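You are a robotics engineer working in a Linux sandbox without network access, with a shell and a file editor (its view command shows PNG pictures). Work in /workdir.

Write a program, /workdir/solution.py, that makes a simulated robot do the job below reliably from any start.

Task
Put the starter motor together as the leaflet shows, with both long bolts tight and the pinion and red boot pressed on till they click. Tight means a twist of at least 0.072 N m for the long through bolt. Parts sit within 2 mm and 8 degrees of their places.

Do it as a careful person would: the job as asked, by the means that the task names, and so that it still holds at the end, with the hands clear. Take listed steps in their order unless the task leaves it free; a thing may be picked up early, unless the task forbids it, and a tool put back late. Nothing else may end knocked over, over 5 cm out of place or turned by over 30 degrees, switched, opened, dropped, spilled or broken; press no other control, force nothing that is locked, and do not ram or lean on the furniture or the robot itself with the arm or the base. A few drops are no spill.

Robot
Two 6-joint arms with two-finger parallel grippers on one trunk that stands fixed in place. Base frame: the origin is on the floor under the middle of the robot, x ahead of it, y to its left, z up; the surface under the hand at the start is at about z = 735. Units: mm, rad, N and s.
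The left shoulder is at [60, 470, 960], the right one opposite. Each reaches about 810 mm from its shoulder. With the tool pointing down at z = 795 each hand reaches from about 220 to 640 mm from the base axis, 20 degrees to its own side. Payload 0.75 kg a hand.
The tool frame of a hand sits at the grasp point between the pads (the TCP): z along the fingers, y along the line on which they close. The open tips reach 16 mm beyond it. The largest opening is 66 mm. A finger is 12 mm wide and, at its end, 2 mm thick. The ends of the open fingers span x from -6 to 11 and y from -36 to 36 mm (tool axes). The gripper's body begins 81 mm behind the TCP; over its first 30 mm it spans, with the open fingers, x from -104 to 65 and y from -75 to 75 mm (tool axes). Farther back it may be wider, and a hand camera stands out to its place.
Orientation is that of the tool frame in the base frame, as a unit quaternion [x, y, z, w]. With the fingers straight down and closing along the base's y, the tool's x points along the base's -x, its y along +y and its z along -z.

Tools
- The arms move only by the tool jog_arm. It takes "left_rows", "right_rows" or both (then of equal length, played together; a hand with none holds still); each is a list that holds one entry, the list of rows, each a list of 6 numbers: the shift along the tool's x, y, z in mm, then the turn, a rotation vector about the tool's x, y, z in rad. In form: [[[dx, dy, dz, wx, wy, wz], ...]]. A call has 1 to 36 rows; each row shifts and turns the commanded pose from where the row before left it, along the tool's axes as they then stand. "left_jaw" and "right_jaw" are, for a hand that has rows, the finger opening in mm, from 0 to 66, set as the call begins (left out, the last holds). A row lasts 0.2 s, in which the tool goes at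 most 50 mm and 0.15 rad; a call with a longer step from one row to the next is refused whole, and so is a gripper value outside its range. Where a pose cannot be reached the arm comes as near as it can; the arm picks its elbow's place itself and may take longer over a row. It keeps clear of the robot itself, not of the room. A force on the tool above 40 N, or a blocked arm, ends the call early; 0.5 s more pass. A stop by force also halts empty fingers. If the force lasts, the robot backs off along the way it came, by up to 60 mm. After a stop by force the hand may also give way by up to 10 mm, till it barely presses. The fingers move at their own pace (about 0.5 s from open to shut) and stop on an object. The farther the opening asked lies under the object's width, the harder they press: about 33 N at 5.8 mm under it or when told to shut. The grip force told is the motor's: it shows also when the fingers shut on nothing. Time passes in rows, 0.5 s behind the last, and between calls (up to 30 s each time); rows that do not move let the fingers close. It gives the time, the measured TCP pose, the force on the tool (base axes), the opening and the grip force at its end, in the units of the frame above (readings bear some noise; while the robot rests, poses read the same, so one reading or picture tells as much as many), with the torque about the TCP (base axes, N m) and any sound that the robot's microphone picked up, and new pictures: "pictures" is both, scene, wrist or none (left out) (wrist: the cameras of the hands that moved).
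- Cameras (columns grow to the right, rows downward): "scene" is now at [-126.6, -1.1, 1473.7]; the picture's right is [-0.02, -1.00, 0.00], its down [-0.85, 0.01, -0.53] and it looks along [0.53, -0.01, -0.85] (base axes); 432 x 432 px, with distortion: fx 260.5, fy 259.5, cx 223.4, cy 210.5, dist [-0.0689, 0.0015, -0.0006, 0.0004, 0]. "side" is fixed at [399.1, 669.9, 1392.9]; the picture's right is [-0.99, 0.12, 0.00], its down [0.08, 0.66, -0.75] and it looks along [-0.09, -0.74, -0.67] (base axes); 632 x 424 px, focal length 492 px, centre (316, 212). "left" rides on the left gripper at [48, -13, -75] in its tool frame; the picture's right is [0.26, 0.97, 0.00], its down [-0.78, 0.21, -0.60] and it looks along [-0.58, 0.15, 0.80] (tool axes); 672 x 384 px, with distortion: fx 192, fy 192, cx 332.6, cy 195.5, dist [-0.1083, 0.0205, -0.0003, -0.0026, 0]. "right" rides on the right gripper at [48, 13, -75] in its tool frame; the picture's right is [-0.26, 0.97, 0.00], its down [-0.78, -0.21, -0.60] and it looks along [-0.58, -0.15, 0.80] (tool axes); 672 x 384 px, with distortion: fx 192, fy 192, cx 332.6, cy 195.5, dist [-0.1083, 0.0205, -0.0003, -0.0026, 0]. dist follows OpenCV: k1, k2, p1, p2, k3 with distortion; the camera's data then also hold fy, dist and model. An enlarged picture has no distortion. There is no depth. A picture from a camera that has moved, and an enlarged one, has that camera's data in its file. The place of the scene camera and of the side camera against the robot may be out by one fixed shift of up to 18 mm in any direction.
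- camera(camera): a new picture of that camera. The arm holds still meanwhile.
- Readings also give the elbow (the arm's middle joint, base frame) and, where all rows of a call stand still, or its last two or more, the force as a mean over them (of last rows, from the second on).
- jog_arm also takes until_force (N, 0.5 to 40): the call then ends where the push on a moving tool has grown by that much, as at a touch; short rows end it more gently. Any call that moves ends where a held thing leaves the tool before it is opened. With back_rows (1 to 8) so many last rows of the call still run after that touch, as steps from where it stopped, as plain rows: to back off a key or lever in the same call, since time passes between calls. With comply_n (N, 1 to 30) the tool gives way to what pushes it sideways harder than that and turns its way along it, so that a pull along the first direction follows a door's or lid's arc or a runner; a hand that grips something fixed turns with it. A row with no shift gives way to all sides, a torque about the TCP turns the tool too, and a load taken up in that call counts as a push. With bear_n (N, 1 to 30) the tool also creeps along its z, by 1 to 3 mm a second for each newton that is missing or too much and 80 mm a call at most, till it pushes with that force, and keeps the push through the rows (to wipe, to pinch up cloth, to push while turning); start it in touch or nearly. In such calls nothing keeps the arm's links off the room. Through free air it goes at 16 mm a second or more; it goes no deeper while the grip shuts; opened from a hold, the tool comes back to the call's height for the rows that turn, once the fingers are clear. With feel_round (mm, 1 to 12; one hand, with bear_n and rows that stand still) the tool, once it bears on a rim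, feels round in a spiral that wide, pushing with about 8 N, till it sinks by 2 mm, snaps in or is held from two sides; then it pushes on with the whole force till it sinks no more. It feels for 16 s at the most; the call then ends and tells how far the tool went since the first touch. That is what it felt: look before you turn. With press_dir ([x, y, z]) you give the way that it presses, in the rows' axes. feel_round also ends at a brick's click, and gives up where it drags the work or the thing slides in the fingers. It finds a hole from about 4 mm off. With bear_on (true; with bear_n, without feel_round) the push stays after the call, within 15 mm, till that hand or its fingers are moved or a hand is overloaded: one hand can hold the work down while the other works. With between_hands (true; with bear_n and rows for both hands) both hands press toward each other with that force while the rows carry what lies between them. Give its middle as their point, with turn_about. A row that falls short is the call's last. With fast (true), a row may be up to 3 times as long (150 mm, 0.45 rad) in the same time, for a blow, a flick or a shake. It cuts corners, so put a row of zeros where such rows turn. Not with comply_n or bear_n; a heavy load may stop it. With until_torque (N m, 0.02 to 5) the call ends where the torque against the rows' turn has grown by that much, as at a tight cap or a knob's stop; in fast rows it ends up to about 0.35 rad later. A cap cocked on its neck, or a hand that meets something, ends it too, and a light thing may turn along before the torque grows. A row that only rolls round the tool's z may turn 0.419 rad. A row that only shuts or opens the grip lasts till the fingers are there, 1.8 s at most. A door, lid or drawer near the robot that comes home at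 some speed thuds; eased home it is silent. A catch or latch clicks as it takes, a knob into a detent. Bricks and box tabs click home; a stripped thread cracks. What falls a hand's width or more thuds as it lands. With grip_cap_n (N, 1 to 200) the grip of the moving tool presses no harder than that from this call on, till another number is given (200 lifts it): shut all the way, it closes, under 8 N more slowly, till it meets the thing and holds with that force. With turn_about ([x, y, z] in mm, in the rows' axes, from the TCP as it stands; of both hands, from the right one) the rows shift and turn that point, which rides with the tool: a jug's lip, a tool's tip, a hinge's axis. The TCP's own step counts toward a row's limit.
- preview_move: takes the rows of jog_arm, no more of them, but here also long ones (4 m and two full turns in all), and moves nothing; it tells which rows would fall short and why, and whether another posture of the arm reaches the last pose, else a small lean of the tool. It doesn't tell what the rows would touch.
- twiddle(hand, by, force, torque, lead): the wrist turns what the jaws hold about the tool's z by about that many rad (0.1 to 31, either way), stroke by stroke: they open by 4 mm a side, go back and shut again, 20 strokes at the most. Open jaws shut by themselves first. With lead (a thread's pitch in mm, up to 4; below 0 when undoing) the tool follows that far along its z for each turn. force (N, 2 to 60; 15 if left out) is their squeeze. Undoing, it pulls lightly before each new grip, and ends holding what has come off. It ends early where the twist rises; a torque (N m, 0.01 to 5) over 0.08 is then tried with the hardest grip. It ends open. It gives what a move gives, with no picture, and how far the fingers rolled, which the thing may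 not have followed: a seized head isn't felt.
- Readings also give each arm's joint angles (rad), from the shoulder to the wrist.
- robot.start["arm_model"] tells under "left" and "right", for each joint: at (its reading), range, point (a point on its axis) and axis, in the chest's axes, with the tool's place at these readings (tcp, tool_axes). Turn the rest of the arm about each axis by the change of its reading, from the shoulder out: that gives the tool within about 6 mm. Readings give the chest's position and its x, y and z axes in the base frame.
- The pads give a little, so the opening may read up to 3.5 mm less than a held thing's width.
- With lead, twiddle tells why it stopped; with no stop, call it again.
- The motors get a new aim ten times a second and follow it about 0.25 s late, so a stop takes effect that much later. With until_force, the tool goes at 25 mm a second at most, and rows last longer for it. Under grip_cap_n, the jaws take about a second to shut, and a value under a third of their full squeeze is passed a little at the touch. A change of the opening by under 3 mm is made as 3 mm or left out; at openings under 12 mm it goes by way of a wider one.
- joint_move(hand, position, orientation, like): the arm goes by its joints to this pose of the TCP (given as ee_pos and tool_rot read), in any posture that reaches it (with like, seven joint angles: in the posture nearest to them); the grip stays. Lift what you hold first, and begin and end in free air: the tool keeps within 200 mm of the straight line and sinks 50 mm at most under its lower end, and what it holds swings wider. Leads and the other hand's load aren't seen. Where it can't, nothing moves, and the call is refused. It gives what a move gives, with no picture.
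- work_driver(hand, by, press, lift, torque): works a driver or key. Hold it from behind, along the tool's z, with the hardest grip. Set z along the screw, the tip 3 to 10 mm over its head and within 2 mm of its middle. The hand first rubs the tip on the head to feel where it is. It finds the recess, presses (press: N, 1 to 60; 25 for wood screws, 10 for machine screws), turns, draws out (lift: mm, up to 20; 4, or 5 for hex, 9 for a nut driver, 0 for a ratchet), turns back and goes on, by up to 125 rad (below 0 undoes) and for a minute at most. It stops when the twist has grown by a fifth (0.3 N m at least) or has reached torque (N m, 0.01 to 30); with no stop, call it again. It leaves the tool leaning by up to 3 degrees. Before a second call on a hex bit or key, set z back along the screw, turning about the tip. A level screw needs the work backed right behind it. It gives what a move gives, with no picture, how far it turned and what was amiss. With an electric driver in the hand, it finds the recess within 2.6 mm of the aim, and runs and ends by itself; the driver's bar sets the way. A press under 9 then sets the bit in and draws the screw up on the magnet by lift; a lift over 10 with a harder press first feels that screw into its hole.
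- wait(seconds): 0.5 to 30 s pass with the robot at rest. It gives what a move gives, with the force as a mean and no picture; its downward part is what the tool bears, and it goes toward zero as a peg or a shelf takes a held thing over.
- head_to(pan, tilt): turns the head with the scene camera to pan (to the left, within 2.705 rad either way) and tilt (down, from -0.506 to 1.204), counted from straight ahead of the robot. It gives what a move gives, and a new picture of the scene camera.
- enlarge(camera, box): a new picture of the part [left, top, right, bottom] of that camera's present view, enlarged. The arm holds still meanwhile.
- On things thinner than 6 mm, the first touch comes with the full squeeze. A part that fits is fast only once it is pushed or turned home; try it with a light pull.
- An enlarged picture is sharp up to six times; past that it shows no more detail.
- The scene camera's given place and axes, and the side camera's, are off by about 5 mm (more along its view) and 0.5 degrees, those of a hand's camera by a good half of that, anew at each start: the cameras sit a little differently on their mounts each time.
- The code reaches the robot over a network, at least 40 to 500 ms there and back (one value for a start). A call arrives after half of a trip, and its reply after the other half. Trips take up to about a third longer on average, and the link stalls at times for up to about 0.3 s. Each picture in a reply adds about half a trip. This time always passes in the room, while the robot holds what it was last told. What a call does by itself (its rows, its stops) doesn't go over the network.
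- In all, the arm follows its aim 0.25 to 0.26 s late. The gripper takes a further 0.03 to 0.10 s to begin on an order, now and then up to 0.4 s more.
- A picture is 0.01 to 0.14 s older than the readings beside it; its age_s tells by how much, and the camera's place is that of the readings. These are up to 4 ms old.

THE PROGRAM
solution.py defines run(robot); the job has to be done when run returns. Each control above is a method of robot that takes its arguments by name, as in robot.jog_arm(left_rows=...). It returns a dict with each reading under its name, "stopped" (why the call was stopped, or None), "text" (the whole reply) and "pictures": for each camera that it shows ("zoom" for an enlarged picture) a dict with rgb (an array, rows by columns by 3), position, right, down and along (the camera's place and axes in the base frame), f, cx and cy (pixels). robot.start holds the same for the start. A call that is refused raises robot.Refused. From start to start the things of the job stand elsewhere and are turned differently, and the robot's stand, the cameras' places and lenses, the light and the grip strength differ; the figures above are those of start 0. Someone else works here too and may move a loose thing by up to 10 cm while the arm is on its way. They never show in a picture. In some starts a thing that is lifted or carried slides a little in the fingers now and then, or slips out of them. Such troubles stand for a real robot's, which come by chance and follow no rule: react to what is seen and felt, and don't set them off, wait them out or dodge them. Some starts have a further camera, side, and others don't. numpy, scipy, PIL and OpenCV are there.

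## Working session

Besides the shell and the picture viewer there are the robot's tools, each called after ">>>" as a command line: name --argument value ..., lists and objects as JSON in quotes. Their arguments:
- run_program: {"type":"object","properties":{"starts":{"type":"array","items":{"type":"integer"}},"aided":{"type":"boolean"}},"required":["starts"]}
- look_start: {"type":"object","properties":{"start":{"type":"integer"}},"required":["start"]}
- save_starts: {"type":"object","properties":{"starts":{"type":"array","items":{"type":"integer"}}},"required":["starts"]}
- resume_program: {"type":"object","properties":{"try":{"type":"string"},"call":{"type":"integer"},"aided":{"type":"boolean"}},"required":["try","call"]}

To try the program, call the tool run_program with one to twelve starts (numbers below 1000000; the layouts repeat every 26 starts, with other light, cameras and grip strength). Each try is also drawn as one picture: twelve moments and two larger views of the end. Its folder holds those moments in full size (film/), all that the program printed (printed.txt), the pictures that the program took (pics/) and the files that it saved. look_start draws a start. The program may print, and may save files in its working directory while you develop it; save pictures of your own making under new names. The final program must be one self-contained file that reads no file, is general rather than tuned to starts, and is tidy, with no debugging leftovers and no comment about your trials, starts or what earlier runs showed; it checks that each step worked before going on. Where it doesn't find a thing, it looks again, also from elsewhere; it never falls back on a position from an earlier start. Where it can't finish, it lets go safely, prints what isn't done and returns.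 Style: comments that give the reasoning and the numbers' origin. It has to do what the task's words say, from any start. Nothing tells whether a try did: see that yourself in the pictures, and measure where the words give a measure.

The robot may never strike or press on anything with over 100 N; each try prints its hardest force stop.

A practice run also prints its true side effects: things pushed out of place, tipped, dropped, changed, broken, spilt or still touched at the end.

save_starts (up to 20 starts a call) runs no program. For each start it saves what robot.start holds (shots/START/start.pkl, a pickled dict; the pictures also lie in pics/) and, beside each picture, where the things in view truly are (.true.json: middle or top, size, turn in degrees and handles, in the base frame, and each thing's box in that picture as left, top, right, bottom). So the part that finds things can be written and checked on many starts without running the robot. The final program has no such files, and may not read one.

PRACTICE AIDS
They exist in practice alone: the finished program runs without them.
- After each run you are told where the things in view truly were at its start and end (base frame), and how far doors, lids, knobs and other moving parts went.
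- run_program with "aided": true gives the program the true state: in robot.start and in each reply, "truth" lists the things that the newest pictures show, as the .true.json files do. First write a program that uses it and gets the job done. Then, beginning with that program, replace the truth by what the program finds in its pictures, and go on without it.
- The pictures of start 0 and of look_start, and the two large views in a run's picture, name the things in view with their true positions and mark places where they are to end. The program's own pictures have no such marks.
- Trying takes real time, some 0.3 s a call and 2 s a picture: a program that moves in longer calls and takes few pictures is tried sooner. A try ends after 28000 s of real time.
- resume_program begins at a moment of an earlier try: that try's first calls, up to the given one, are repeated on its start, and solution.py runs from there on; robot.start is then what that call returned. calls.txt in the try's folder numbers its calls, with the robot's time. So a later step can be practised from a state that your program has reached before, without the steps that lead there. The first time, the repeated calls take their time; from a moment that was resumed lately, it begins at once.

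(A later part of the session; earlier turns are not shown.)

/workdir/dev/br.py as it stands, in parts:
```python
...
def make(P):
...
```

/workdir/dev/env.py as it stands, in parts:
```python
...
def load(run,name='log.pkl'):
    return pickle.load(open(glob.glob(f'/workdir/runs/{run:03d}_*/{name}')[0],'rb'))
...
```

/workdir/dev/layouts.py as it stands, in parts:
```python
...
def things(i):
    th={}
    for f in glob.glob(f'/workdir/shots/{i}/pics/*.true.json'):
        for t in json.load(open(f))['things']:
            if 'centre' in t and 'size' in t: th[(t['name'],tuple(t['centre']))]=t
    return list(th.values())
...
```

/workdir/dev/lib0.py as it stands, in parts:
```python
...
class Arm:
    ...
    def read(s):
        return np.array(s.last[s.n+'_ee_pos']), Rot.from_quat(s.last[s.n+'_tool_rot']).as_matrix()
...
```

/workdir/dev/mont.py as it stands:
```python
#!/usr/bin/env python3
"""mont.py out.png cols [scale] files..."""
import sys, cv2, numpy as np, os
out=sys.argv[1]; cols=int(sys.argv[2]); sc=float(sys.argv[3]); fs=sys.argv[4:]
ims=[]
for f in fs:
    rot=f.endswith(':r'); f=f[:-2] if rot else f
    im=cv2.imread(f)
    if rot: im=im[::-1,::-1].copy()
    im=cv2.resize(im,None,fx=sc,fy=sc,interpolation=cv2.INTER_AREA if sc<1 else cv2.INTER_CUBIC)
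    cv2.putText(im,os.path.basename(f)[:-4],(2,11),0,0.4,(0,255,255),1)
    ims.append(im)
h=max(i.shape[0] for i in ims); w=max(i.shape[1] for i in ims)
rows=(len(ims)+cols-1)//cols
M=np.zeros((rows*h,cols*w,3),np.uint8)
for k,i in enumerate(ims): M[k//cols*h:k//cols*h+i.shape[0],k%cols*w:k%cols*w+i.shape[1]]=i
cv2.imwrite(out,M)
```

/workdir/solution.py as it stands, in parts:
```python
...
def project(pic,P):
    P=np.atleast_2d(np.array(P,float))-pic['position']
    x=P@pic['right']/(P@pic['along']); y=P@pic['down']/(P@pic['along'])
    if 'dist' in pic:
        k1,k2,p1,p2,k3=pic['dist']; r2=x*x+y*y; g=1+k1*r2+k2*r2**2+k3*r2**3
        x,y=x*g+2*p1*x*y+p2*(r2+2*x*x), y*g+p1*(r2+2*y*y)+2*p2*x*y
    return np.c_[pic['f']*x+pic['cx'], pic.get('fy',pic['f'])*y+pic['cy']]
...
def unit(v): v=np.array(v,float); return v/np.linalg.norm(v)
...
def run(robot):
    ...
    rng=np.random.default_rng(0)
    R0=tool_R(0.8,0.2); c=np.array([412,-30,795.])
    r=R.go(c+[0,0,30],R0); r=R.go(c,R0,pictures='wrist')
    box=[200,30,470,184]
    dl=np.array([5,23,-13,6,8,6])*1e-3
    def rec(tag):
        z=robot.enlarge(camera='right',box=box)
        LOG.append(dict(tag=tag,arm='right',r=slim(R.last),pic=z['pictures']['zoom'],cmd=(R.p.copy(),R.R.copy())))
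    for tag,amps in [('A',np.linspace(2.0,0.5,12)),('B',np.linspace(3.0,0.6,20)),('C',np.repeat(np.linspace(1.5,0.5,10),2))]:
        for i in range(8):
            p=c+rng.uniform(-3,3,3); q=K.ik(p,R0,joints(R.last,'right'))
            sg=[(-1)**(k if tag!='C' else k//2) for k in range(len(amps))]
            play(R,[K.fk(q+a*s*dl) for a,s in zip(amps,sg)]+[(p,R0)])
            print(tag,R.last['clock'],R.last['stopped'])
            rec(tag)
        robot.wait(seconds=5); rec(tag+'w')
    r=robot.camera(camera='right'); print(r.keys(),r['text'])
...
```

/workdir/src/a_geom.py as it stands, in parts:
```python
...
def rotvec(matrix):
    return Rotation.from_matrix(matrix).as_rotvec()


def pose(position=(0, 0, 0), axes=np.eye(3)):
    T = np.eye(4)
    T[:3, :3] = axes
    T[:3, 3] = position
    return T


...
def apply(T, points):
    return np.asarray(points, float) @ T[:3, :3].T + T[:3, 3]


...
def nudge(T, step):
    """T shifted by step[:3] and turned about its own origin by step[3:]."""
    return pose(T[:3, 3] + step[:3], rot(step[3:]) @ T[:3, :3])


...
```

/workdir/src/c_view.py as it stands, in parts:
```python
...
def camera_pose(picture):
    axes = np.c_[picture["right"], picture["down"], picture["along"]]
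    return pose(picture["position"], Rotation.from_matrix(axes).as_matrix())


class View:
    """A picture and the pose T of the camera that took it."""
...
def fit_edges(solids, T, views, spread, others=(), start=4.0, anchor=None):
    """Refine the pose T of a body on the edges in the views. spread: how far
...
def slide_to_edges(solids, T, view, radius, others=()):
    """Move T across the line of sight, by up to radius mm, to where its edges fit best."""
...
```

>>> run_program --starts '[0]'

```text
start 0: the program crashed; ended at 42 s after 22 calls; force stops 0; side effects: none; picture: runs/008_start0/film.png
truly, at the start (base frame, mm): starter end bracket middle [412.0, -30.0, 756.0], turned -90.0 degrees; ball bearing middle [355.0, 70.0, 756.0], turned -90.0 degrees; brown brush holder middle [355.0, 145.0, 758.0], turned -90.0 degrees; carbon brush middle [484.0, -100.0, 751.0], turned 160.0 degrees; carbon brush middle [507.0, 285.0, 741.0], turned 46.0 degrees; starter armature middle [515.0, 226.0, 795.0], turned 148.0 degrees; red seal ring middle [355.0, 225.0, 754.0], turned -90.0 degrees; black magnet housing middle [356.0, 310.0, 763.0], turned -54.0 degrees; brass shim middle [355.0, -125.0, 754.0], turned -90.0 degrees; starter nose cover middle [393.0, -205.0, 756.0], turned 12.0 degrees; long through bolt middle [485.0, -235.0, 782.0], turned -90.0 degrees; long through bolt middle [485.0, -285.0, 782.0], turned -90.0 degrees; steel pinion middle [557.0, 29.0, 741.0], turned 46.0 degrees; red terminal boot middle [323.0, 73.0, 752.0], turned -171.0 degrees; starter parts board middle [385.0, -30.0, 765.0], turned -90.0 degrees; green cross screwdriver middle [280.0, -180.0, 760.0], turned -90.0 degrees
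truly, at the end (base frame, mm): starter end bracket middle [412.0, -30.0, 756.0], turned -90.0 degrees; ball bearing middle [355.0, 70.0, 756.0], turned -90.0 degrees; brown brush holder middle [355.0, 145.0, 758.0], turned -90.0 degrees; carbon brush middle [484.0, -100.0, 751.0], turned 160.0 degrees; carbon brush middle [507.0, 285.0, 741.0], turned 46.0 degrees; starter armature middle [515.0, 226.0, 795.0], turned 148.0 degrees; red seal ring middle [355.0, 225.0, 754.0], turned -90.0 degrees; black magnet housing middle [356.0, 310.0, 763.0], turned -54.0 degrees; brass shim middle [355.0, -125.0, 754.0], turned -90.0 degrees; starter nose cover middle [393.0, -205.0, 756.0], turned 12.0 degrees; long through bolt middle [485.0, -235.0, 782.0], turned -90.0 degrees; long through bolt middle [485.0, -285.0, 782.0], turned -90.0 degrees; steel pinion middle [557.0, 29.0, 741.0], turned 46.0 degrees; red terminal boot middle [323.0, 73.0, 752.0], turned -171.0 degrees; starter parts board middle [385.0, -30.0, 765.0], turned -90.0 degrees; green cross screwdriver middle [280.0, -180.0, 760.0], turned -90.0 degrees
left cmd [ 330.  380. 1000.] err [ 0.8 -2.  -1.2] [-0.46  0.12 -0.11] F [3.7, -1.1, 1.4] w 65.9 None t 2.5
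right cmd [412. -30. 825.] err [-1.8 -1.6  4.5] [-0.31  0.25 -0.33] F [-3.2, -5.6, 0.2] w 65.9 None t 4.8
right cmd [412. -30. 795.] err [1.7 3.  8.3] [ 0.63 -0.24 -0.11] F [2.2, 0.5, 1.2] w 65.9 None t 5.8
A 9.3 None
A 13.1 None
A 16.8 None
A 20.6 None
A 24.3 None
A 28.1 None
A 31.8 None
A 35.6 None
Traceback (most recent call last):
  File "solution.py", line 114, in run
    play(R,[K.fk(q+a*s*dl) for a,s in zip(amps,sg)]+[(p,R0)])
    ~~~~^^^^^^^^^^^^^^^^^^^^^^^^^^^^^^^^^^^^^^^^^^^^^^^^^^^^^
  File "solution.py", line 97, in play
    A.last=A.r.jog_arm(**{A.n+'_rows':[rows]},**kw); return A.last
           ~~~~~~~~~~~^^^^^^^^^^^^^^^^^^^^^^^^^^^^^
Refused: row 2 steps farther than a row can; nothing moved
```

```bash
cd /workdir; d=$(ls -d runs/* | tail -1); grep -v -E "^(left_|chest|head|right_elb|right_grip|right_joint)" $d/printed.txt | cut -c1-200 | sed -n '4,6p;28,66p'; cat > /tmp/f.py <<'E'
__name__='x'; exec(open('/workdir/dev/br.py').read())
D=load(8); P,_=pickle.load(open('/tmp/brP.pkl','rb')); S=make(P); B=pose([412,-30,745])
M=pose([48,13,-74.3],Rotation.from_matrix([[-0.2553,-0.7758,-0.577],[0.9669,-0.2047,-0.1525],[0.0002,-0.5968,0.8024]]).as_matrix())
E=None
for e in D['log']:
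    v=View(e['pic']); T=B if E is None else E
    T,s=slide_to_edges(S,T,v,15 if E is None else 3); T,s,C=fit_edges(S,T,[v],[10,10,10,.1,.1,.1],start=5.5); T,s,C=fit_edges(S,T,[v],[10,10,10,.1,.1,.1],start=2)
    if E is None: E=T
    tool=E@inv(T)@v.T@inv(M); cmd=pose(*e['cmd']); rd=v.T@inv(M)
    g=gap(cmd,tool); print(e['tag'],'%.2f'%s,'true-cmd',g[:3],g[3:]/DEG,'cam-cmd',gap(cmd,rd)[:3],'read-cmd',e['r']['right_ee_pos']-cmd[:3,3])
E
python3 /tmp/f.py
```

```text
A 9.3 None
A 13.1 None
A 16.8 None
Refused: row 2 steps farther than a row can; nothing movedTraceback (most recent call last):
  File "/tmp/f.py", line 2, in <module>
    D=load(8); P,_=pickle.load(open('/tmp/brP.pkl','rb')); S=make(P); B=pose([412,-30,745])
  File "<string>", line 7, in load
IndexError: list index out of range
```

```bash
cd /workdir; sed -i "s/np.linspace(3.0,0.6,20)/np.linspace(2.2,0.8,24)/" solution.py
```

```text
(no output)
```

>>> run_program --starts '[0]'

```text
start 0: the program ran to its end; ended at 172 s after 77 calls; force stops 1, the hardest at 42 N; side effects: none; picture: runs/009_start0/film.png
truly, at the start (base frame, mm): starter end bracket middle [412.0, -30.0, 756.0], turned -90.0 degrees; ball bearing middle [355.0, 70.0, 756.0], turned -90.0 degrees; brown brush holder middle [355.0, 145.0, 758.0], turned -90.0 degrees; carbon brush middle [484.0, -100.0, 751.0], turned 160.0 degrees; carbon brush middle [507.0, 285.0, 741.0], turned 46.0 degrees; starter armature middle [515.0, 226.0, 795.0], turned 148.0 degrees; red seal ring middle [355.0, 225.0, 754.0], turned -90.0 degrees; black magnet housing middle [356.0, 310.0, 763.0], turned -54.0 degrees; brass shim middle [355.0, -125.0, 754.0], turned -90.0 degrees; starter nose cover middle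 [393.0, -205.0, 756.0], turned 12.0 degrees; long through bolt middle [485.0, -235.0, 782.0], turned -90.0 degrees; long through bolt middle [485.0, -285.0, 782.0], turned -90.0 degrees; steel pinion middle [557.0, 29.0, 741.0], turned 46.0 degrees; red terminal boot middle [323.0, 73.0, 752.0], turned -171.0 degrees; starter parts board middle [385.0, -30.0, 765.0], turned -90.0 degrees; green cross screwdriver middle [280.0, -180.0, 760.0], turned -90.0 degrees
truly, at the end (base frame, mm): starter end bracket middle [414.0, -29.0, 756.0], turned -90.0 degrees; ball bearing middle [357.0, 71.0, 756.0], turned -90.0 degrees; brown brush holder middle [357.0, 146.0, 758.0], turned -90.0 degrees; carbon brush middle [487.0, -98.0, 751.0], turned 161.0 degrees; carbon brush middle [507.0, 285.0, 741.0], turned 46.0 degrees; starter armature middle [517.0, 228.0, 795.0], turned 148.0 degrees; red seal ring middle [357.0, 226.0, 754.0], turned -90.0 degrees; black magnet housing middle [356.0, 310.0, 763.0], turned -54.0 degrees; brass shim middle [358.0, -124.0, 754.0], turned -90.0 degrees; starter nose cover middle [396.0, -204.0, 756.0], turned 12.0 degrees; long through bolt middle [488.0, -233.0, 782.0], turned -90.0 degrees; long through bolt middle [488.0, -283.0, 782.0], turned -90.0 degrees; steel pinion middle [557.0, 29.0, 741.0], turned 46.0 degrees; red terminal boot middle [324.0, 75.0, 753.0], turned 171.0 degrees; starter parts board middle [388.0, -29.0, 765.0], turned -90.0 degrees; green cross screwdriver middle [283.0, -179.0, 760.0], turned -90.0 degrees
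], [0.0, 0.0, 1.0]]
head pan, tilt: [-0.016, 1.012]
stops so far: 1, the hardest at 42 N
right cmd [ 440. -150.  800.] err [ -4.3  -2.8 -16.8] [-0.85  1.13  0.21] F [3.9, 3.0, -0.9] w 0.0 None t 160.0
right cmd [ 440. -150.  785.] err [-1.6 -0.3 -2.4] [-0.09  0.21  0.06] F [0.3, 0.7, 1.1] w 0.0 None t 161.0
right cmd [ 440. -150.  700.] err [-2.5 -1.5 60.3] [-0.37  0.59  0.06] F [1.5, 0.0, 1.7] w 0.0 stopped in row 10 (right hand): the force on the tool changed by as much as was asked; the commanded pose now lies on the row's line, as far along as the tool got t 163.7
clock: 163.7
left_ee_pos: [328.3, 380.6, 1002.3]
left_tool_rot: [-0.001, 1.0, -0.001, -0.004]
left_contact_force: [0.1, -0.3, 0.0]
left_wrist_torque: [0.01, -0.01, 0.01]
left_grip_width: 65.9
left_grip_force: 0.0
left_joint angles: [0.318, -0.225, 0.0, 2.011, 0.005, 1.363, 0.318]
left_elbow: [50.8, 473.1, 1266.1]
right_ee_pos: [437.5, -151.5, 760.3]
right_tool_rot: [-0.39, 0.921, -0.001, -0.006]
right_contact_force: [1.5, 0.0, 1.7]
right_wrist_torque: [0.0, 0.02, 0.03]
right_grip_width: 0.0
right_grip_force: 0.0
right_joint angles: [0.7, 0.771, 0.0, 1.417, 0.002, 0.967, -0.103]
right_elbow: [2
right cmd [ 437.5 -151.5  800.3] err [ -7.5  -6.  -16.3] [-1.72  2.01  0.05] F [-0.6, 0.2, -2.9] w 0.0 None t 164.9
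right cmd [ 437.5 -151.5  785.3] err [-3.4 -2.8 -1.2] [-0.72  0.82  0.  ] F [-1.5, -0.1, 0.3] w 0.0 None t 165.8
right cmd [ 440. -150.  700.] err [-2.1 -1.4 60.1] [-0.11 -0.04  0.  ] F [0.3, -0.1, 2.2] w 0.0 stopped in row 14 (right hand): the force on the tool changed by as much as was asked; the commanded pose now lies on the row's line, as far along as the tool got t 169.4
clock: 169.4
left_ee_pos: [328.3, 380.7, 1002.3]
left_tool_rot: [-0.001, 1.0, -0.001, -0.004]
left_contact_force: [0.1, -0.8, 0.1]
left_wrist_torque: [-0.01, 0.05, -0.01]
left_grip_width: 65.9
left_grip_force: 0.1
left_joint angles: [0.318, -0.225, 0.0, 2.011, 0.005, 1.363, 0.318]
left_elbow: [50.8, 473.1, 1266.1]
right_ee_pos: [437.9, -151.4, 760.1]
right_tool_rot: [-0.39, 0.921, -0.002, -0.006]
right_contact_force: [0.3, -0.1, 2.2]
right_wrist_torque: [0.08, -0.04, 0.0]
right_grip_width: 0.0
right_grip_force: 0.1
right_joint angles: [0.7, 0.771, 0.0, 1.415, 0.0, 0.969, -0.101]
right_elbow: [
right cmd [ 437.9 -151.4  800.1] err [ -7.  -6. -16.] [-1.72  2.01  0.15] F [-0.9, -0.4, -1.3] w 0.0 None t 170.5
right cmd [ 437.9 -151.4  785.1] err [-2.9 -2.5 -0.4] [-0.91  0.98  0.  ] F [-1.3, -1.2, 0.0] w 0.0 None t 171.5
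```

```bash
cd /workdir; d=$(ls -d runs/* | tail -1); grep -v -E "^(left_|chest|head|right_elb|right_grip|right_joint)" $d/printed.txt | cut -c1-200 | sed -n '28,58p'; sed -i 's/load(8)/load(9)/' /tmp/f.py; python3 /tmp/f.py
```

```text
dict_keys(['stopped', 'text', 'taken', 'pictures']) taken
right cmd [ 440. -150.  830.] err [ -3.4   0.6 -14.4] [-0.7   1.07 -0.04] F [4.6, 3.9, -2.0] w 0.0 None t 148.8
right cmd [ 440. -150.  780.] err [0.8 2.5 8.4] [ 0.54 -0.39 -0.04] F [1.6, 0.4, 2.4] w 0.0 None t 149.9
right cmd [ 440. -150.  772.] err [1.4 1.9 8.6] [ 0.5  -0.29  0.06] F [1.8, 1.1, 1.4] w 0.0 None t 150.9
[441.4, -148.1, 780.6] [-0.04, 0.04, -0.01]
right cmd [ 440. -150.  764.] err [1.4 1.6 7.7] [ 0.5  -0.29  0.06] F [0.6, -0.5, 1.2] w 0.0 None t 151.9
[441.4, -148.4, 771.7] [-0.06, 0.07, 0.01]
right cmd [ 440. -150.  756.] err [1.4 1.8 8.1] [ 0.5  -0.29  0.06] F [1.0, 0.1, 2.0] w 0.0 None t 152.8
[441.4, -148.2, 764.1] [-0.05, 0.06, -0.02]
right cmd [ 440. -150.  748.] err [ 1.6  1.7 12.3] [ 0.5  -0.29  0.06] F [-4.6, -3.2, 11.4] w 0.0 None t 153.8
[441.6, -148.3, 760.3] [-0.2, 0.16, 0.01]
right cmd [ 440. -150.  740.] err [ 2.2  2.2 20.1] [ 0.58 -0.5  -0.04] F [-9.6, -8.9, 21.2] w 0.0 None t 154.8
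[442.2, -147.8, 760.1] [-0.35, 0.33, -0.03]
right cmd [ 440. -150.  732.] err [ 4.1  3.6 28.4] [ 1.02 -0.94 -0.04] F [-13.2, -10.7, 29.4] w 0.0 None t 155.7
[444.1, -146.4, 760.4] [-0.42, 0.41, -0.04]
right cmd [ 440. -150.  724.] err [ 5.4  7.1 36.5] [ 1.51 -1.23  0.06] F [1.7, 2.8, 1.7] w 0.0 stopped in row 1 (right hand): the force on the tool passed its limit at 42 N (the readings are from afte
[445.4, -142.9, 760.5] [-0.01, 0.04, -0.01]
right cmd [ 445.4 -142.9  800.5] err [ -5.9  -5.1 -16. ] [-1.24  1.46  0.01] F [1.1, 0.9, -2.4] w 0.0 None t 158.1
clock: 159.1
right_ee_pos: [437.9, -150.9, 783.5]
right_tool_rot: [-0.392, 0.92, 0.0, -0.005]
right_contact_force: [1.6, 1.8, 0.9]
right_wrist_torque: [-0.04, 0.06, 0.02]
stops so far: 1, the hardest at 42 N
right cmd [ 440. -150.  800.] err [ -4.3  -2.8 -16.8] [-0.85  1.13  0.21] F [3.9, 3.0, -0.9] w 0.0 None t 160.0
right cmd [ 440. -150.  785.] err [-1.6 -0.3 -2.4] [-0.09  0.21  0.06] F [0.3, 0.7, 1.1] w 0.0 None t 161.0
right cmd [ 440. -150.  700.] err [-2.5 -1.5 60.3] [-0.37  0.59  0.06] F [1.5, 0.0, 1.7] w 0.0 stopped in row 10 (right hand): the force on the tool changed by as much as was asked; the commanded pose
clock: 163.7
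right_ee_pos: [437.5, -151.5, 760.3]
right_tool_rot: [-0.39, 0.921, -0.001, -0.006]
right_contact_force: [1.5, 0.0, 1.7]
A 0.51 true-cmd [ 0.94 -2.61 -7.26] [-0.93  0.52  0.07] cam-cmd [ 0.94 -2.61 -7.26] read-cmd [-0.42 -2.82 -7.55]
A 0.52 true-cmd [  0.49  -3.08 -11.19] [-0.98  0.58 -0.19] cam-cmd [  0.22  -3.55 -10.95] read-cmd [ -1.3   -3.48 -11.68]
A 0.53 true-cmd [ 0.58 -1.36 -6.78] [-0.9   0.5   0.44] cam-cmd [ 0.3  -1.51 -6.78] read-cmd [-1.24 -1.68 -7.16]
A 0.52 true-cmd [ 1.51 -2.71 -4.32] [-0.89  0.54  0.28] cam-cmd [ 1.42 -3.12 -4.18] read-cmd [-0.11 -3.   -4.62]
A 0.51 true-cmd [  0.46  -3.13 -10.65] [-1.11  0.71  0.19] cam-cmd [  0.37  -3.13 -10.75] read-cmd [ -0.84  -3.3  -11.08]
A 0.52 true-cmd [ 0.96 -0.77 -7.09] [-0.92  0.55  0.07] cam-cmd [ 0.55 -1.14 -6.84] read-cmd [-0.55 -1.08 -7.45]
A 0.50 true-cmd [-0.39 -3.87 -9.3 ] [-1.    0.73 -0.1 ] cam-cmd [-0.45 -3.98 -9.54] read-cmd [-1.9  -4.44 -9.67]
A 0.52 true-cmd [-0.12 -2.56 -9.45] [-0.96  0.76 -0.03] cam-cmd [-0.43 -2.85 -9.28] read-cmd [-1.95 -2.92 -9.78]
Aw 0.52 true-cmd [ 0.44 -2.02 -8.23] [-0.97  0.68  0.05] cam-cmd [ 0.12 -2.37 -8.26] read-cmd [-1.95 -2.92 -9.78]
B 0.52 true-cmd [-0.42 -2.81 -9.53] [-0.92  0.65  0.14] cam-cmd [-0.29 -3.1  -9.45] read-cmd [-2.09 -3.3  -9.88]
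B 0.52 true-cmd [ 1.64 -2.12 -5.81] [-0.83  0.6   0.29] cam-cmd [ 1.43 -2.24 -5.77] read-cmd [ 0.21 -2.51 -6.1 ]
B 0.51 true-cmd [-0.21 -3.04 -8.39] [-0.89  0.68  0.04] cam-cmd [-0.36 -3.12 -8.33] read-cmd [-1.93 -3.23 -8.81]
B 0.51 true-cmd [ 0.23 -1.82 -8.28] [-0.92  0.52  0.08] cam-cmd [ 0.14 -2.1  -8.25] read-cmd [-1.43 -2.15 -8.86]
B 0.52 true-cmd [  2.04  -3.88 -10.42] [-1.04  0.61 -0.07] cam-cmd [  1.93  -4.12 -10.31] read-cmd [  0.58  -4.24 -10.9 ]
B 0.52 true-cmd [ 0.59 -1.62 -7.07] [-0.72  0.47 -0.  ] cam-cmd [ 0.15 -1.83 -7.  ] read-cmd [-1.25 -1.93 -7.23]
B 0.51 true-cmd [ 0.79 -3.47 -8.87] [-0.98  0.61  0.14] cam-cmd [ 0.88 -3.75 -8.81] read-cmd [-0.67 -3.73 -9.45]
B 0.53 true-cmd [ 2.63 -2.12 -5.93] [-0.66  0.5   0.29] cam-cmd [ 2.49 -2.31 -5.9 ] read-cmd [ 1.36 -2.56 -6.14]
Bw 0.53 true-cmd [ 2.16 -2.44 -5.95] [-0.72  0.65  0.32] cam-cmd [ 2.01 -2.66 -5.99] read-cmd [ 1.36 -2.56 -6.14]
C 0.52 true-cmd [ 0.79 -2.84 -8.83] [-0.91  0.68  0.07] cam-cmd [ 0.58 -3.05 -8.82] read-cmd [-0.8  -3.2  -9.02]
C 0.52 true-cmd [ 3.46  0.16 -6.07] [-0.65  0.25  0.37] cam-cmd [ 2.81 -0.03 -5.87] read-cmd [ 1.56  0.04 -6.25]
C 0.52 true-cmd [ 1.33 -4.07 -8.16] [-1.02  0.59 -0.04] cam-cmd [ 1.38 -4.44 -8.14] read-cmd [ 0.38 -4.1  -8.7 ]
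C 0.49 true-cmd [ 2.41 -3.76 -8.2 ] [-0.59  0.57 -0.11] cam-cmd [ 2.31 -3.59 -8.23] read-cmd [ 0.82 -3.88 -8.61]
C 0.51 true-cmd [ 1.76 -2.24 -6.3 ] [-0.71  0.33  0.17] cam-cmd [ 1.67 -2.49 -6.45] read-cmd [ 0.07 -2.69 -6.84]
C 0.53 true-cmd [ 2.88 -2.92 -5.16] [-0.98  0.76  0.17] cam-cmd [ 2.86 -3.35 -5.09] read-cmd [ 1.52 -3.19 -5.33]
C 0.52 true-cmd [ 2.6  -1.24 -6.17] [-0.83  0.53 -0.02] cam-cmd [ 2.2  -1.43 -5.98] read-cmd [ 0.9  -1.75 -6.39]
C 0.52 true-cmd [ 1.15 -2.08 -7.44] [-0.92  0.51  0.07] cam-cmd [ 0.96 -2.58 -7.49] read-cmd [-0.13 -2.17 -7.76]
Cw 0.53 true-cmd [ 1.51 -1.45 -6.49] [-0.91  0.55  0.12] cam-cmd [ 1.22 -1.83 -6.05] read-cmd [-0.13 -2.17 -7.76]
```

```bash
cd /workdir
cat > src/d_arm.py <<'E'


# ---------------------------------------------------------------------------
# One arm: kinematics, its errors, and moves that allow for joint friction
# ---------------------------------------------------------------------------

HAND_LENGTH = 200.0  # wrist centre to TCP, from the arm model
MOVING_JOINTS = [0, 1, 3, 4, 5, 6]  # the model's third joint is rigid


class Trouble(Exception):
    """A step did not go as it should."""


class Arm:
    """Joint angles q are always as the motors read them. The true hand lies
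    where the model puts it for q plus offsets, which `calibrate` finds."""

    def __init__(self, robot, side):
        self.robot, self.side = robot, side
        self.sign = 1 if side == "left" else -1
        model = robot.start["arm_model"][side]
        chest = pose(robot.start["chest position"], np.array(robot.start["chest axes"]).T)
        self.rest = np.array(model["at"])[MOVING_JOINTS]
        self.limits = np.array(model["range"])[MOVING_JOINTS]
        self.points = apply(chest, np.array(model["point"])[MOVING_JOINTS])
        self.axes = unit(np.array(model["axis"])[MOVING_JOINTS] @ chest[:3, :3].T)
        self.home = chest @ pose(model["tcp"], Rotation.from_matrix(np.array(model["tool_axes"]).T).as_matrix())
        self.shoulder = self.points[1]
        self.take(robot.start)
        self.aim = self.read
        self.jaw = self.width
        self.lens = robot.start["pictures"][side]
        self.told_mount = inv(self.read) @ camera_pose(self.lens)
        self.mount = self.told_mount
        self.errors = np.zeros(len(ERROR_SPREAD))
        # Command minus angle at the end of a forward and of a backward move of
        # each joint: friction plus sag. First guesses; every move updates them.
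        self.lag = np.array([[4, 10, 14, 6, 4, 5], [-4, -33, -5, -6, -10, -5]]) * 1e-3

    # -- kinematics

    def forward(self, q, jacobian=False):
        R, t, axes, points = np.eye(3), np.zeros(3), [], []
        for axis, point, turn in zip(self.axes, self.points, q - self.rest):
            axes.append(R @ axis)
            points.append(R @ point + t)
            step = rot(axis * turn)
            t, R = t + R @ (point - step @ point), R @ step
        T = pose(t, R) @ self.home
        if not jacobian:
            return T
        axes, arms = np.array(axes).T, (T[:3, 3] - np.array(points)).T
        return T, np.vstack([axes[[1, 2, 0]] * arms[[2, 0, 1]] - axes[[2, 0, 1]] * arms[[1, 2, 0]], axes])

    def offsets(self, q, errors=None):
        """True minus read joint angles: a fixed part, and sag under the hand's weight."""
        errors = self.errors if errors is None else errors
        T, J = self.forward(q, True)
        lever = J[2] + np.cross(J[3:].T, -0.5 * HAND_LENGTH * T[:3, 2])[:, 2]
        return errors[:6] + errors[6:12] * lever / 400 + errors[12:18] * np.tanh(lever / 15)

    def true_pose(self, q, errors=None):
        return self.forward(q + self.offsets(q, errors))

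    def inverse(self, T, q):
        """The angles near q at which the model gives T; None if it is out of reach."""
        scale = np.array([1, 1, 1, HAND_LENGTH, HAND_LENGTH, HAND_LENGTH])
        q = np.array(q, float)
        for _ in range(40):
            now, J = self.forward(q, True)
            miss, J = gap(now, T) * scale, J * scale[:, None]
            if np.abs(miss).max() < 0.01:
                return q
            step = np.linalg.solve(J.T @ J + np.eye(6), J.T @ miss)
            q += step * min(1, 0.3 / np.abs(step).max())
        return None

    def solve(self, T, q=None):
        """The read angles that bring the true hand to T."""
        q = self.q if q is None else q
        true = self.inverse(T, q + self.offsets(q))
        return None if true is None else true - self.offsets(true - self.offsets(q))

    # -- readings

    def take(self, reply):
        def get(name):
            return np.array(reply[f"{self.side}_{name}"], float)

        self.reply = reply
        self.read = pose(get("ee_pos"), Rotation.from_quat(get("tool_rot")).as_matrix())
        # The pose is given more finely than the angles are.
        coarse = get("joint angles")[MOVING_JOINTS]
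        fine = self.inverse(self.read, coarse)
        self.q = coarse if fine is None or np.abs(fine - coarse).max() > 0.02 else fine
        self.force, self.width = get("contact_force"), float(get("grip_width"))
        self.grip_force = float(get("grip_force"))
        return reply

    @property
    def tool(self):
        return self.true_pose(self.q)

    # -- pictures

    def view_of(self, picture):
        read = camera_pose(picture) @ inv(self.told_mount)
        q = self.inverse(read, self.q)
        q = self.q if q is None else q
        view = View(picture, self.true_pose(q) @ self.mount)
        view.q, view.tool = q, view.T @ inv(self.mount)
        return view

    def look(self, points=None):
        """A picture: the whole field, or enlarged to just hold these points."""
        if points is None:
            return self.view_of(self.robot.camera(camera=self.side)["pictures"][self.side])
        frame = zoom_frame(View(self.lens, self.tool @ self.mount), points)
        return self.view_of(self.robot.enlarge(camera=self.side, box=frame)["pictures"]["zoom"])

    # -- moves

    def play(self, aims, jaw=None, **options):
        """Run the commanded pose through these poses, one row each."""
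        if jaw is not None:
            self.jaw = float(np.clip(jaw, 0, 66))
            options[f"{self.side}_jaw"] = self.jaw
        path = [self.aim]
        for aim in aims:
            step = gap(path[-1], aim)
            parts = max(1, math.ceil(np.linalg.norm(step[:3]) / 48), math.ceil(np.linalg.norm(step[3:]) / 0.145))
            path += [nudge(path[-1], step * (k + 1) / parts) for k in range(parts)]
        while len(path) > 1:
            piece, path = path[:37], path[36:]
            steps = [inv(a) @ b for a, b in zip(piece, piece[1:])]
            rows = [[*map(float, s[:3, 3]), *map(float, rotvec(s[:3, :3]))] for s in steps]
            self.take(self.robot.jog_arm(**{f"{self.side}_rows": [rows]}, **options))
            self.aim = piece[-1]
            if self.reply["stopped"]:
                self.aim = self.read
                break
        return self.reply

    def follow(self, angles, hold=0, **options):
        """Take the joints through these angles. Each command leads its joint by
        the joint's lag; a joint that is to stay gets the middle of its dead
        band, where it does not creep."""
        start, aims = self.q, []
        for before, q in zip([start] + angles, angles):
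            way = np.clip((q - before) / 0.0004, -1, 1)
            lead = self.lag.mean(0) + way * (self.lag[0] - self.lag[1]) / 2
            aims.append(self.forward(q + lead))
        self.play(aims + aims[-1:] * hold, **options)
        if not self.reply["stopped"]:
            self.learn(q + lead - self.q, way, self.q - start)
        return self.reply

    def learn(self, lag, way, moved):
        for j in np.flatnonzero(np.abs(way) == 1):
            row = int(way[j] < 0)
            slid = moved[j] * way[j] > 0.002
            # A joint that stuck only shows that its lag is at least so large.
            if slid or (lag[j] - self.lag[row, j]) * way[j] > 0:
                self.lag[row, j] += 0.7 * np.clip(lag[j] - self.lag[row, j], -0.008, 0.008)

    def line(self, T, step=35.0, turn=0.12):
        """Joint angles along the straight way to T, easing into the end."""
        start = self.tool
        whole = gap(start, T)
        n = max(1, math.ceil(np.linalg.norm(whole[:3]) / step), math.ceil(np.linalg.norm(whole[3:]) / turn))
        shares = [(k + 1) / n for k in range(n)]
        if np.linalg.norm(whole[:3]) / n > 8:
            shares[-1:] = [1 - 0.5 / n, 1 - 0.15 / n, 1]
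        angles, q = [], self.q
        for share in shares:
            q = self.solve(nudge(start, whole * share), q)
            if q is None:
                raise Trouble(f"the {self.side} arm cannot reach")
            angles.append(q)
        return angles

    def go(self, T, step=35.0, **options):
        return self.follow(self.line(T, step), **options)

    def relax(self, **options):
        return self.follow([self.q], **options)


# Offsets, sag and play of the six joints (rad), as far as the makers' "2 to 6 degrees" lets them go.
ERROR_SPREAD = np.r_[[0.015, 0.015, 0.015, 0.04, 0.03, 0.06], [0.01] * 6, [0.004] * 6]


def zoom_frame(view, points):
    """The box in the camera's whole field that holds the points, in the field's own shape."""
    pixels = view.project(points)
    size = np.array([view.width, view.height])
    low, high = np.clip(pixels.min(0), 0, size), np.clip(pixels.max(0), 0, size)
    half = size * np.clip(((high - low) / size).max(), 1 / 6, 1) / 2
    middle = np.clip((low + high) / 2, half, size - half)
    return [int(round(v)) for v in (*(middle - half), *(middle + half))]


def ball(centre, radius):
    """Points that stand for a ball, to frame a picture with."""
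    return np.asarray(centre) + radius * CUBE_DIRECTIONS


CUBE_DIRECTIONS = unit([d for d in np.array(np.meshgrid(*[[-1, 0, 1]] * 3)).reshape(3, -1).T if d.any()])


def hand_axes(yaw, tilt, roll=0.0):
    """Tool axes with the fingers down and the camera looking along yaw; tilt
    leans the fingers toward yaw, roll leans them sideways."""
    return rot(Z * yaw) @ rot(-Y * tilt) @ rot(X * roll) @ np.diag([-1.0, 1.0, -1.0])
E
cat > dev/build.sh <<'E'
#!/bin/bash
# build.sh [test file]  : solution.py = src parts (+ dev helpers + test)
cd /workdir
if [ -z "$1" ]; then cat src/[a-z]_*.py > solution.py; else cat src/[a-y]_*.py dev/helpers.py "$1" > solution.py; fi
python3 -m py_compile solution.py && rm -rf __pycache__
E
chmod +x dev/build.sh
cat > dev/helpers.py <<'E'


# ---- dev helpers
import pickle
np.set_printoptions(precision=2,suppress=True,linewidth=170)
LOG=[]
def slim(r): return {k:v for k,v in r.items() if k not in('pictures','text')}
def save(robot,name='log.pkl'):
    pickle.dump(dict(start=dict(robot.start),log=LOG),open(name,'wb'))
def say(A,tag=''):
    print(tag,A.side,A.tool[:3,3],'F',A.force,'w',A.width,A.reply['stopped'] or '','t',A.reply.get('clock'))
def rawzoom(A,pts,tag,**kw):
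    frame=zoom_frame(View(A.lens,A.tool@A.mount),pts)
    z=A.robot.enlarge(camera=A.side,box=frame)['pictures']['zoom']
    LOG.append(dict(tag=tag,arm=A.side,pic=z,r=slim(A.reply),**kw)); return z
def jgo(A,T,**kw):
    "joint-space move"
    yaw=math.atan2(*(T[:2,3]-HAND_LENGTH*T[:2,2]-A.shoulder[:2])[::-1])
    q0=np.array([-A.sign*yaw,0.6,1.4,0,1.0,0.0]); Tq=A.forward(q0); a=inv(Tq)@T
    q0[5]=-A.sign*0+math.atan2(a[1,0],a[0,0])*np.sign(A.axes[5]@A.home[:3,2])
    q=A.solve(T,q0)
    if q is None or np.any(q<A.limits[:,0]+.05) or np.any(q>A.limits[:,1]-.05) or q[4]<0.15: print('skip',T[:3,3],q); return False
    n=int(max(np.abs(q-A.q).max()/0.11,np.linalg.norm(T[:3,3]-A.tool[:3,3])/35))+1
    A.follow([A.q+(q-A.q)*s for s in [*np.arange(1,n)/n,1-.5/n,1-.15/n,1]],**kw); return True
def look_pose(A,P,yaw,tilt,dist,roll=0,ray=(-0.2,0,0.98)):
    R=hand_axes(yaw*DEG,tilt*DEG,roll*DEG)
    return pose(np.array(P)-R@(A.mount[:3,3]+unit(ray)*dist),R)
E
cat > dev/t1.py <<'E'
def run(robot):
    L=Arm(robot,'left'); R=Arm(robot,'right')
    R.errors[:6]=np.array([-.9,-.4,.5,2.2,-.2,-4.9])*DEG; L.errors[:6]=np.array([-.9,-.3,.4,2.6,-.9,3.3])*DEG
    park={A:pose([330,A.sign*380,1000],hand_axes(0,0)) for A in(L,R)}
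    jgo(L,park[L])
    def visit(A,P,rad,tag,views,tiles=()):
        for yaw,tilt,dist in views:
            T=look_pose(A,P,yaw,tilt,dist)
            if not jgo(A,T): continue
            A.relax(); say(A,tag); print('   err',gap(T,A.tool)[:3],(A.lag*1e3).round(0).tolist())
            rawzoom(A,ball(P,rad),tag)
            for t in tiles: rawzoom(A,ball(np.array(P)+t,20),tag+'_tile')
    jgo(R,pose([400,-100,900],hand_axes(0,0)))
    visit(R,[412,-30,757],56,'bracket',[(0,-12,135),(20,35,150),(60,35,150),(100,30,150),(200,-20,140),(215,-48,160)],[(0,0,0),(0,25,0),(0,-25,0),(-36,0,4),(38,0,0)])
    visit(R,[355,-125,754],12,'shim',[(0,-12,125),(30,35,140),(100,30,140)])
    visit(R,[393,-205,756],44,'cover',[(0,-12,135),(10,35,150),(70,35,150),(100,30,150)])
    jgo(R,pose([420,-160,870],hand_axes(0.5,0)))
    visit(R,[484,-100,751],12,'brush',[(40,0,125),(20,35,135),(70,35,135)])
    visit(R,[557,29,742],15,'pinion',[(45,25,135),(20,40,140),(70,40,140)])
    jgo(R,pose([420,-160,900],hand_axes(0.5,0)))
    visit(R,[485,-235,812],14,'bolt',[(20,-10,125),(0,50,135),(60,50,135)])
    visit(R,[485,-260,785],55,'block',[(20,-10,165),(0,45,175),(70,45,175)])
    jgo(R,pose([350,-180,900],hand_axes(0.5,0)))
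    visit(R,[280,-130,760],55,'driver',[(0,-12,150),(90,-12,150)])
    visit(R,[280,-255,755],35,'driver_tip',[(0,-12,150),(90,-12,150)])
    jgo(R,park[R])
    jgo(L,pose([330,100,900],hand_axes(-0.5,0)))
    visit(L,[355,70,757],14,'bearing',[(-40,-12,125),(-30,35,140),(-100,30,140)])
    visit(L,[323,74,752],14,'boot',[(-40,-12,125),(-10,35,140),(-90,30,140),(-200,-40,150)])
    visit(L,[355,145,757],26,'holder',[(-40,-12,125),(0,35,140),(-50,35,140),(-100,20,140)])
    visit(L,[355,225,754],32,'ring',[(-40,-12,135),(0,30,150)])
    jgo(L,pose([330,300,900],hand_axes(-0.3,0)))
    visit(L,[356,310,770],42,'housing',[(0,-12,160),(0,10,160),(0,40,170),(-50,40,170)])
    visit(L,[515,226,795],54,'armature',[(-10,50,170),(-40,55,170)],[(0,0,-30),(0,0,0),(0,0,30)])
    jgo(L,pose([420,226,920],hand_axes(-0.3,0)))
    visit(L,[515,226,830],25,'armature',[(-10,-12,160),(-10,20,150)])
    jgo(L,pose([330,300,930],hand_axes(-0.3,0)))
    save(robot)
E
dev/build.sh dev/t1.py; python3 - <<'E'
exec(open('/workdir/dev/env.py').read())
class Rb: pass
for i in (0,1,2,3,9,17):
    r=Rb(); r.start=pickle.load(open(f'/workdir/shots/{i}/start.pkl','rb'))
    for s in('left','right'):
        A=Arm(r,s); print(i,s,A.told_mount[:3,3],A.told_mount[:3,2].round(4).tolist(),(inv(A.home)@camera_pose(A.lens))[:3,3],A.axes[5]@A.home[:3,2])
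E
```

```text
0 left [ 48.6  -13.51 -74.28] [-0.5786, 0.1524, 0.8012] [ 48.43 -13.75 -74.24] -0.9999996820782615
0 right [ 46.55  13.3  -74.73] [-0.5775, -0.1535, 0.8018] [ 46.72  13.09 -74.64] 0.9999996797488417
1 left [ 47.57 -11.96 -74.1 ] [-0.5763, 0.1535, 0.8027] [ 47.69 -12.06 -74.19] -0.9999996741635283
1 right [ 49.52  13.1  -74.76] [-0.5759, -0.1524, 0.8032] [ 49.74  12.85 -74.7 ] 0.9999996746707546
2 left [ 47.87 -11.85 -74.34] [-0.5762, 0.1528, 0.8029] [ 47.62 -11.89 -74.33] -0.9999996738120953
2 right [ 49.17  12.35 -74.84] [-0.5754, -0.153, 0.8034] [ 49.23  12.5  -74.68] 0.9999996735973569
3 left [ 47.67 -13.85 -74.32] [-0.576, 0.1524, 0.8031] [ 47.85 -13.81 -74.25] -0.9999997094076309
3 right [ 47.37  14.1  -74.58] [-0.5762, -0.1528, 0.8029] [ 47.43  13.95 -74.55] 0.9999996776866861
9 left [ 49.49 -12.91 -74.11] [-0.5755, 0.1535, 0.8033] [ 49.58 -12.93 -73.97] -0.9999996792845487
9 right [ 46.95  11.85 -74.64] [-0.577, -0.1532, 0.8022] [ 47.09  11.6  -74.58] 0.9999996761815362
17 left [ 49.19 -12.81 -73.81] [-0.5772, 0.1542, 0.8019] [ 48.77 -12.43 -73.8 ] -0.9999996782416152
17 right [ 47.67  11.8  -74.42] [-0.5766, -0.1531, 0.8026] [ 47.38  11.94 -74.43] 0.9999996737734929
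```

>>> run_program --starts '[0]'

```text
start 0: the program ran to its end; ended at 346 s after 188 calls; force stops 1, the hardest at 43 N; side effects: none; picture: runs/010_start0/film.png
truly, at the start (base frame, mm): starter end bracket middle [412.0, -30.0, 756.0], turned -90.0 degrees; ball bearing middle [355.0, 70.0, 756.0], turned -90.0 degrees; brown brush holder middle [355.0, 145.0, 758.0], turned -90.0 degrees; carbon brush middle [484.0, -100.0, 751.0], turned 160.0 degrees; carbon brush middle [507.0, 285.0, 741.0], turned 46.0 degrees; starter armature middle [515.0, 226.0, 795.0], turned 148.0 degrees; red seal ring middle [355.0, 225.0, 754.0], turned -90.0 degrees; black magnet housing middle [356.0, 310.0, 763.0], turned -54.0 degrees; brass shim middle [355.0, -125.0, 754.0], turned -90.0 degrees; starter nose cover middle [393.0, -205.0, 756.0], turned 12.0 degrees; long through bolt middle [485.0, -235.0, 782.0], turned -90.0 degrees; long through bolt middle [485.0, -285.0, 782.0], turned -90.0 degrees; steel pinion middle [557.0, 29.0, 741.0], turned 46.0 degrees; red terminal boot middle [323.0, 73.0, 752.0], turned -171.0 degrees; starter parts board middle [385.0, -30.0, 765.0], turned -90.0 degrees; green cross screwdriver middle [280.0, -180.0, 760.0], turned -90.0 degrees
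truly, at the end (base frame, mm): starter end bracket middle [408.0, -25.0, 756.0], turned -90.0 degrees; ball bearing middle [350.0, 74.0, 756.0], turned -90.0 degrees; brown brush holder middle [350.0, 149.0, 758.0], turned -90.0 degrees; carbon brush middle [501.0, -166.0, 751.0], turned 158.0 degrees; carbon brush middle [507.0, 285.0, 741.0], turned 46.0 degrees; starter armature middle [464.0, 262.0, 763.0], turned -124.0 degrees; red seal ring middle [349.0, 229.0, 754.0], turned -90.0 degrees; black magnet housing middle [327.0, 310.0, 763.0], turned -73.0 degrees; brass shim middle [351.0, -121.0, 754.0], turned -90.0 degrees; starter nose cover middle [390.0, -201.0, 756.0], turned 12.0 degrees; long through bolt middle [482.0, -230.0, 782.0], turned -90.0 degrees; long through bolt middle [482.0, -280.0, 782.0], turned -90.0 degrees; steel pinion middle [557.0, 29.0, 741.0], turned 46.0 degrees; red terminal boot middle [317.0, 78.0, 753.0], turned 171.0 degrees; green cross screwdriver middle [277.0, -176.0, 760.0], turned -90.0 degrees; yellow patch lead middle [514.0, -515.0, 737.0]
0, 6.0]]
holder left [264.08 147.75 769.36] F [ 13.9 -16.4  32.7] w 65.9  t 253.5
   err [-124.97   13.68  -29.87] [[11.0, 16.0, 16.0, -5.0, 8.0, 15.0], [-8.0, -24.0, -6.0, -12.0, -2.0, 6.0]]
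holder left [253.06 177.77 773.65] F [-0.6  2.2  9.4] w 65.0 stopped in row 6 (left hand): the force on the tool passed its limit at 43 N (the readings are from after the stop); the commanded pose is now the measured one t 256.9
   err [-82.74  19.26 -46.69] [[16.0, 16.0, 16.0, -5.0, 14.0, 21.0], [-8.0, -24.0, -6.0, -18.0, -2.0, 6.0]]
skip [353.01 168.39 820.33] [ 0.79  0.28  2.27  1.77  0.07 -1.95]
holder left [366.56 150.11 821.49] F [ 2.2 -2.  -0.8] w 65.9  t 260.3
   err [-2.12  5.34 -1.65] [[16.0, 16.0, 16.0, -5.0, 14.0, 15.0], [-5.0, -18.0, -12.0, -12.0, 3.0, 6.0]]
ring left [387.82 216.92 805.64] F [ 1.8 -1.5 -0.8] w 65.9  t 265.4
   err [-1.28  2.9  -0.59] [[16.0, 17.0, 16.0, -5.0, 13.0, 10.0], [-5.0, -18.0, -15.0, -9.0, 3.0, 6.0]]
ring left [330.73 239.83 826.63] F [ 1.4 -2.  -1.4] w 65.9  t 271.3
   err [-4.03  1.32  0.38] [[11.0, 17.0, 11.0, -5.0, 13.0, 4.0], [-5.0, -14.0, -15.0, -3.0, -2.0, 6.0]]
housing left [387.16 323.86 847.11] F [ 2.2 -1.3  0.8] w 65.9  t 278.8
   err [-2.23  0.35 -0.12] [[11.0, 22.0, 11.0, -5.0, 18.0, 1.0], [-4.0, -9.0, -25.0, -3.0, -2.0, 1.0]]
housing left [351.81 322.03 850.66] F [ 2.1 -1.6  1.4] w 65.9  t 282.1
   err [-6.22 -1.47 -3.46] [[5.0, 22.0, 5.0, -5.0, 18.0, -5.0], [-4.0, -7.0, -25.0, -3.0, 3.0, 1.0]]
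housing left [308.12 324.37 852.21] F [0.3 0.6 0. ] w 65.9  t 287.9
   err [0.25 0.87 2.13] [[-1.0, 22.0, 1.0, -5.0, 18.0, -10.0], [-4.0, -9.0, -25.0, 3.0, -2.0, 1.0]]
housing left [340.82 353.04 854.93] F [ 0.1 -0.6 -0.1] w 65.9  t 299.7
   err [ 5.41 -2.52  4.85] [[-1.0, 22.0, 1.0, -11.0, 18.0, -10.0], [-5.0, -9.0, -25.0, 3.0, -2.0, 6.0]]
armature left [460.96 248.63 867.97] F [ 0.4 -0.3  0. ] w 65.9  t 311.8
   err [ 3.99 -1.31  2.47] [[0.0, 19.0, 1.0, -11.0, 18.0, -14.0], [-5.0, -9.0, -20.0, 2.0, -2.0, 6.0]]
armature left [473.3  276.77 863.3 ] F [ 0.2 -0.5  0.4] w 65.9  t 325.4
   err [ 1.12 -2.78  3.41] [[0.0, 19.0, 1.0, -10.0, 18.0, -14.0], [-3.0, -9.0, -20.0, 2.0, -2.0, 5.0]]
armature left [546.88 237.81 899.31] F [ 6.7 -2.8  0.6] w 65.9  t 338.4
   err [-3.35  4.3  -7.92] [[3.0, 25.0, 1.0, -7.0, 19.0, -8.0], [0.0, -9.0, -27.0, -3.0, -2.0, 5.0]]
armature left [508.47 242.68 897.59] F [ 0.9 -0.1 -0.1] w 65.9  t 342.9
   err [-1.61  2.1  -7.08] [[6.0, 25.0, -4.0, -7.0, 19.0, -4.0], [0.0, -14.0, -27.0, -6.0, 3.0, 5.0]]
```

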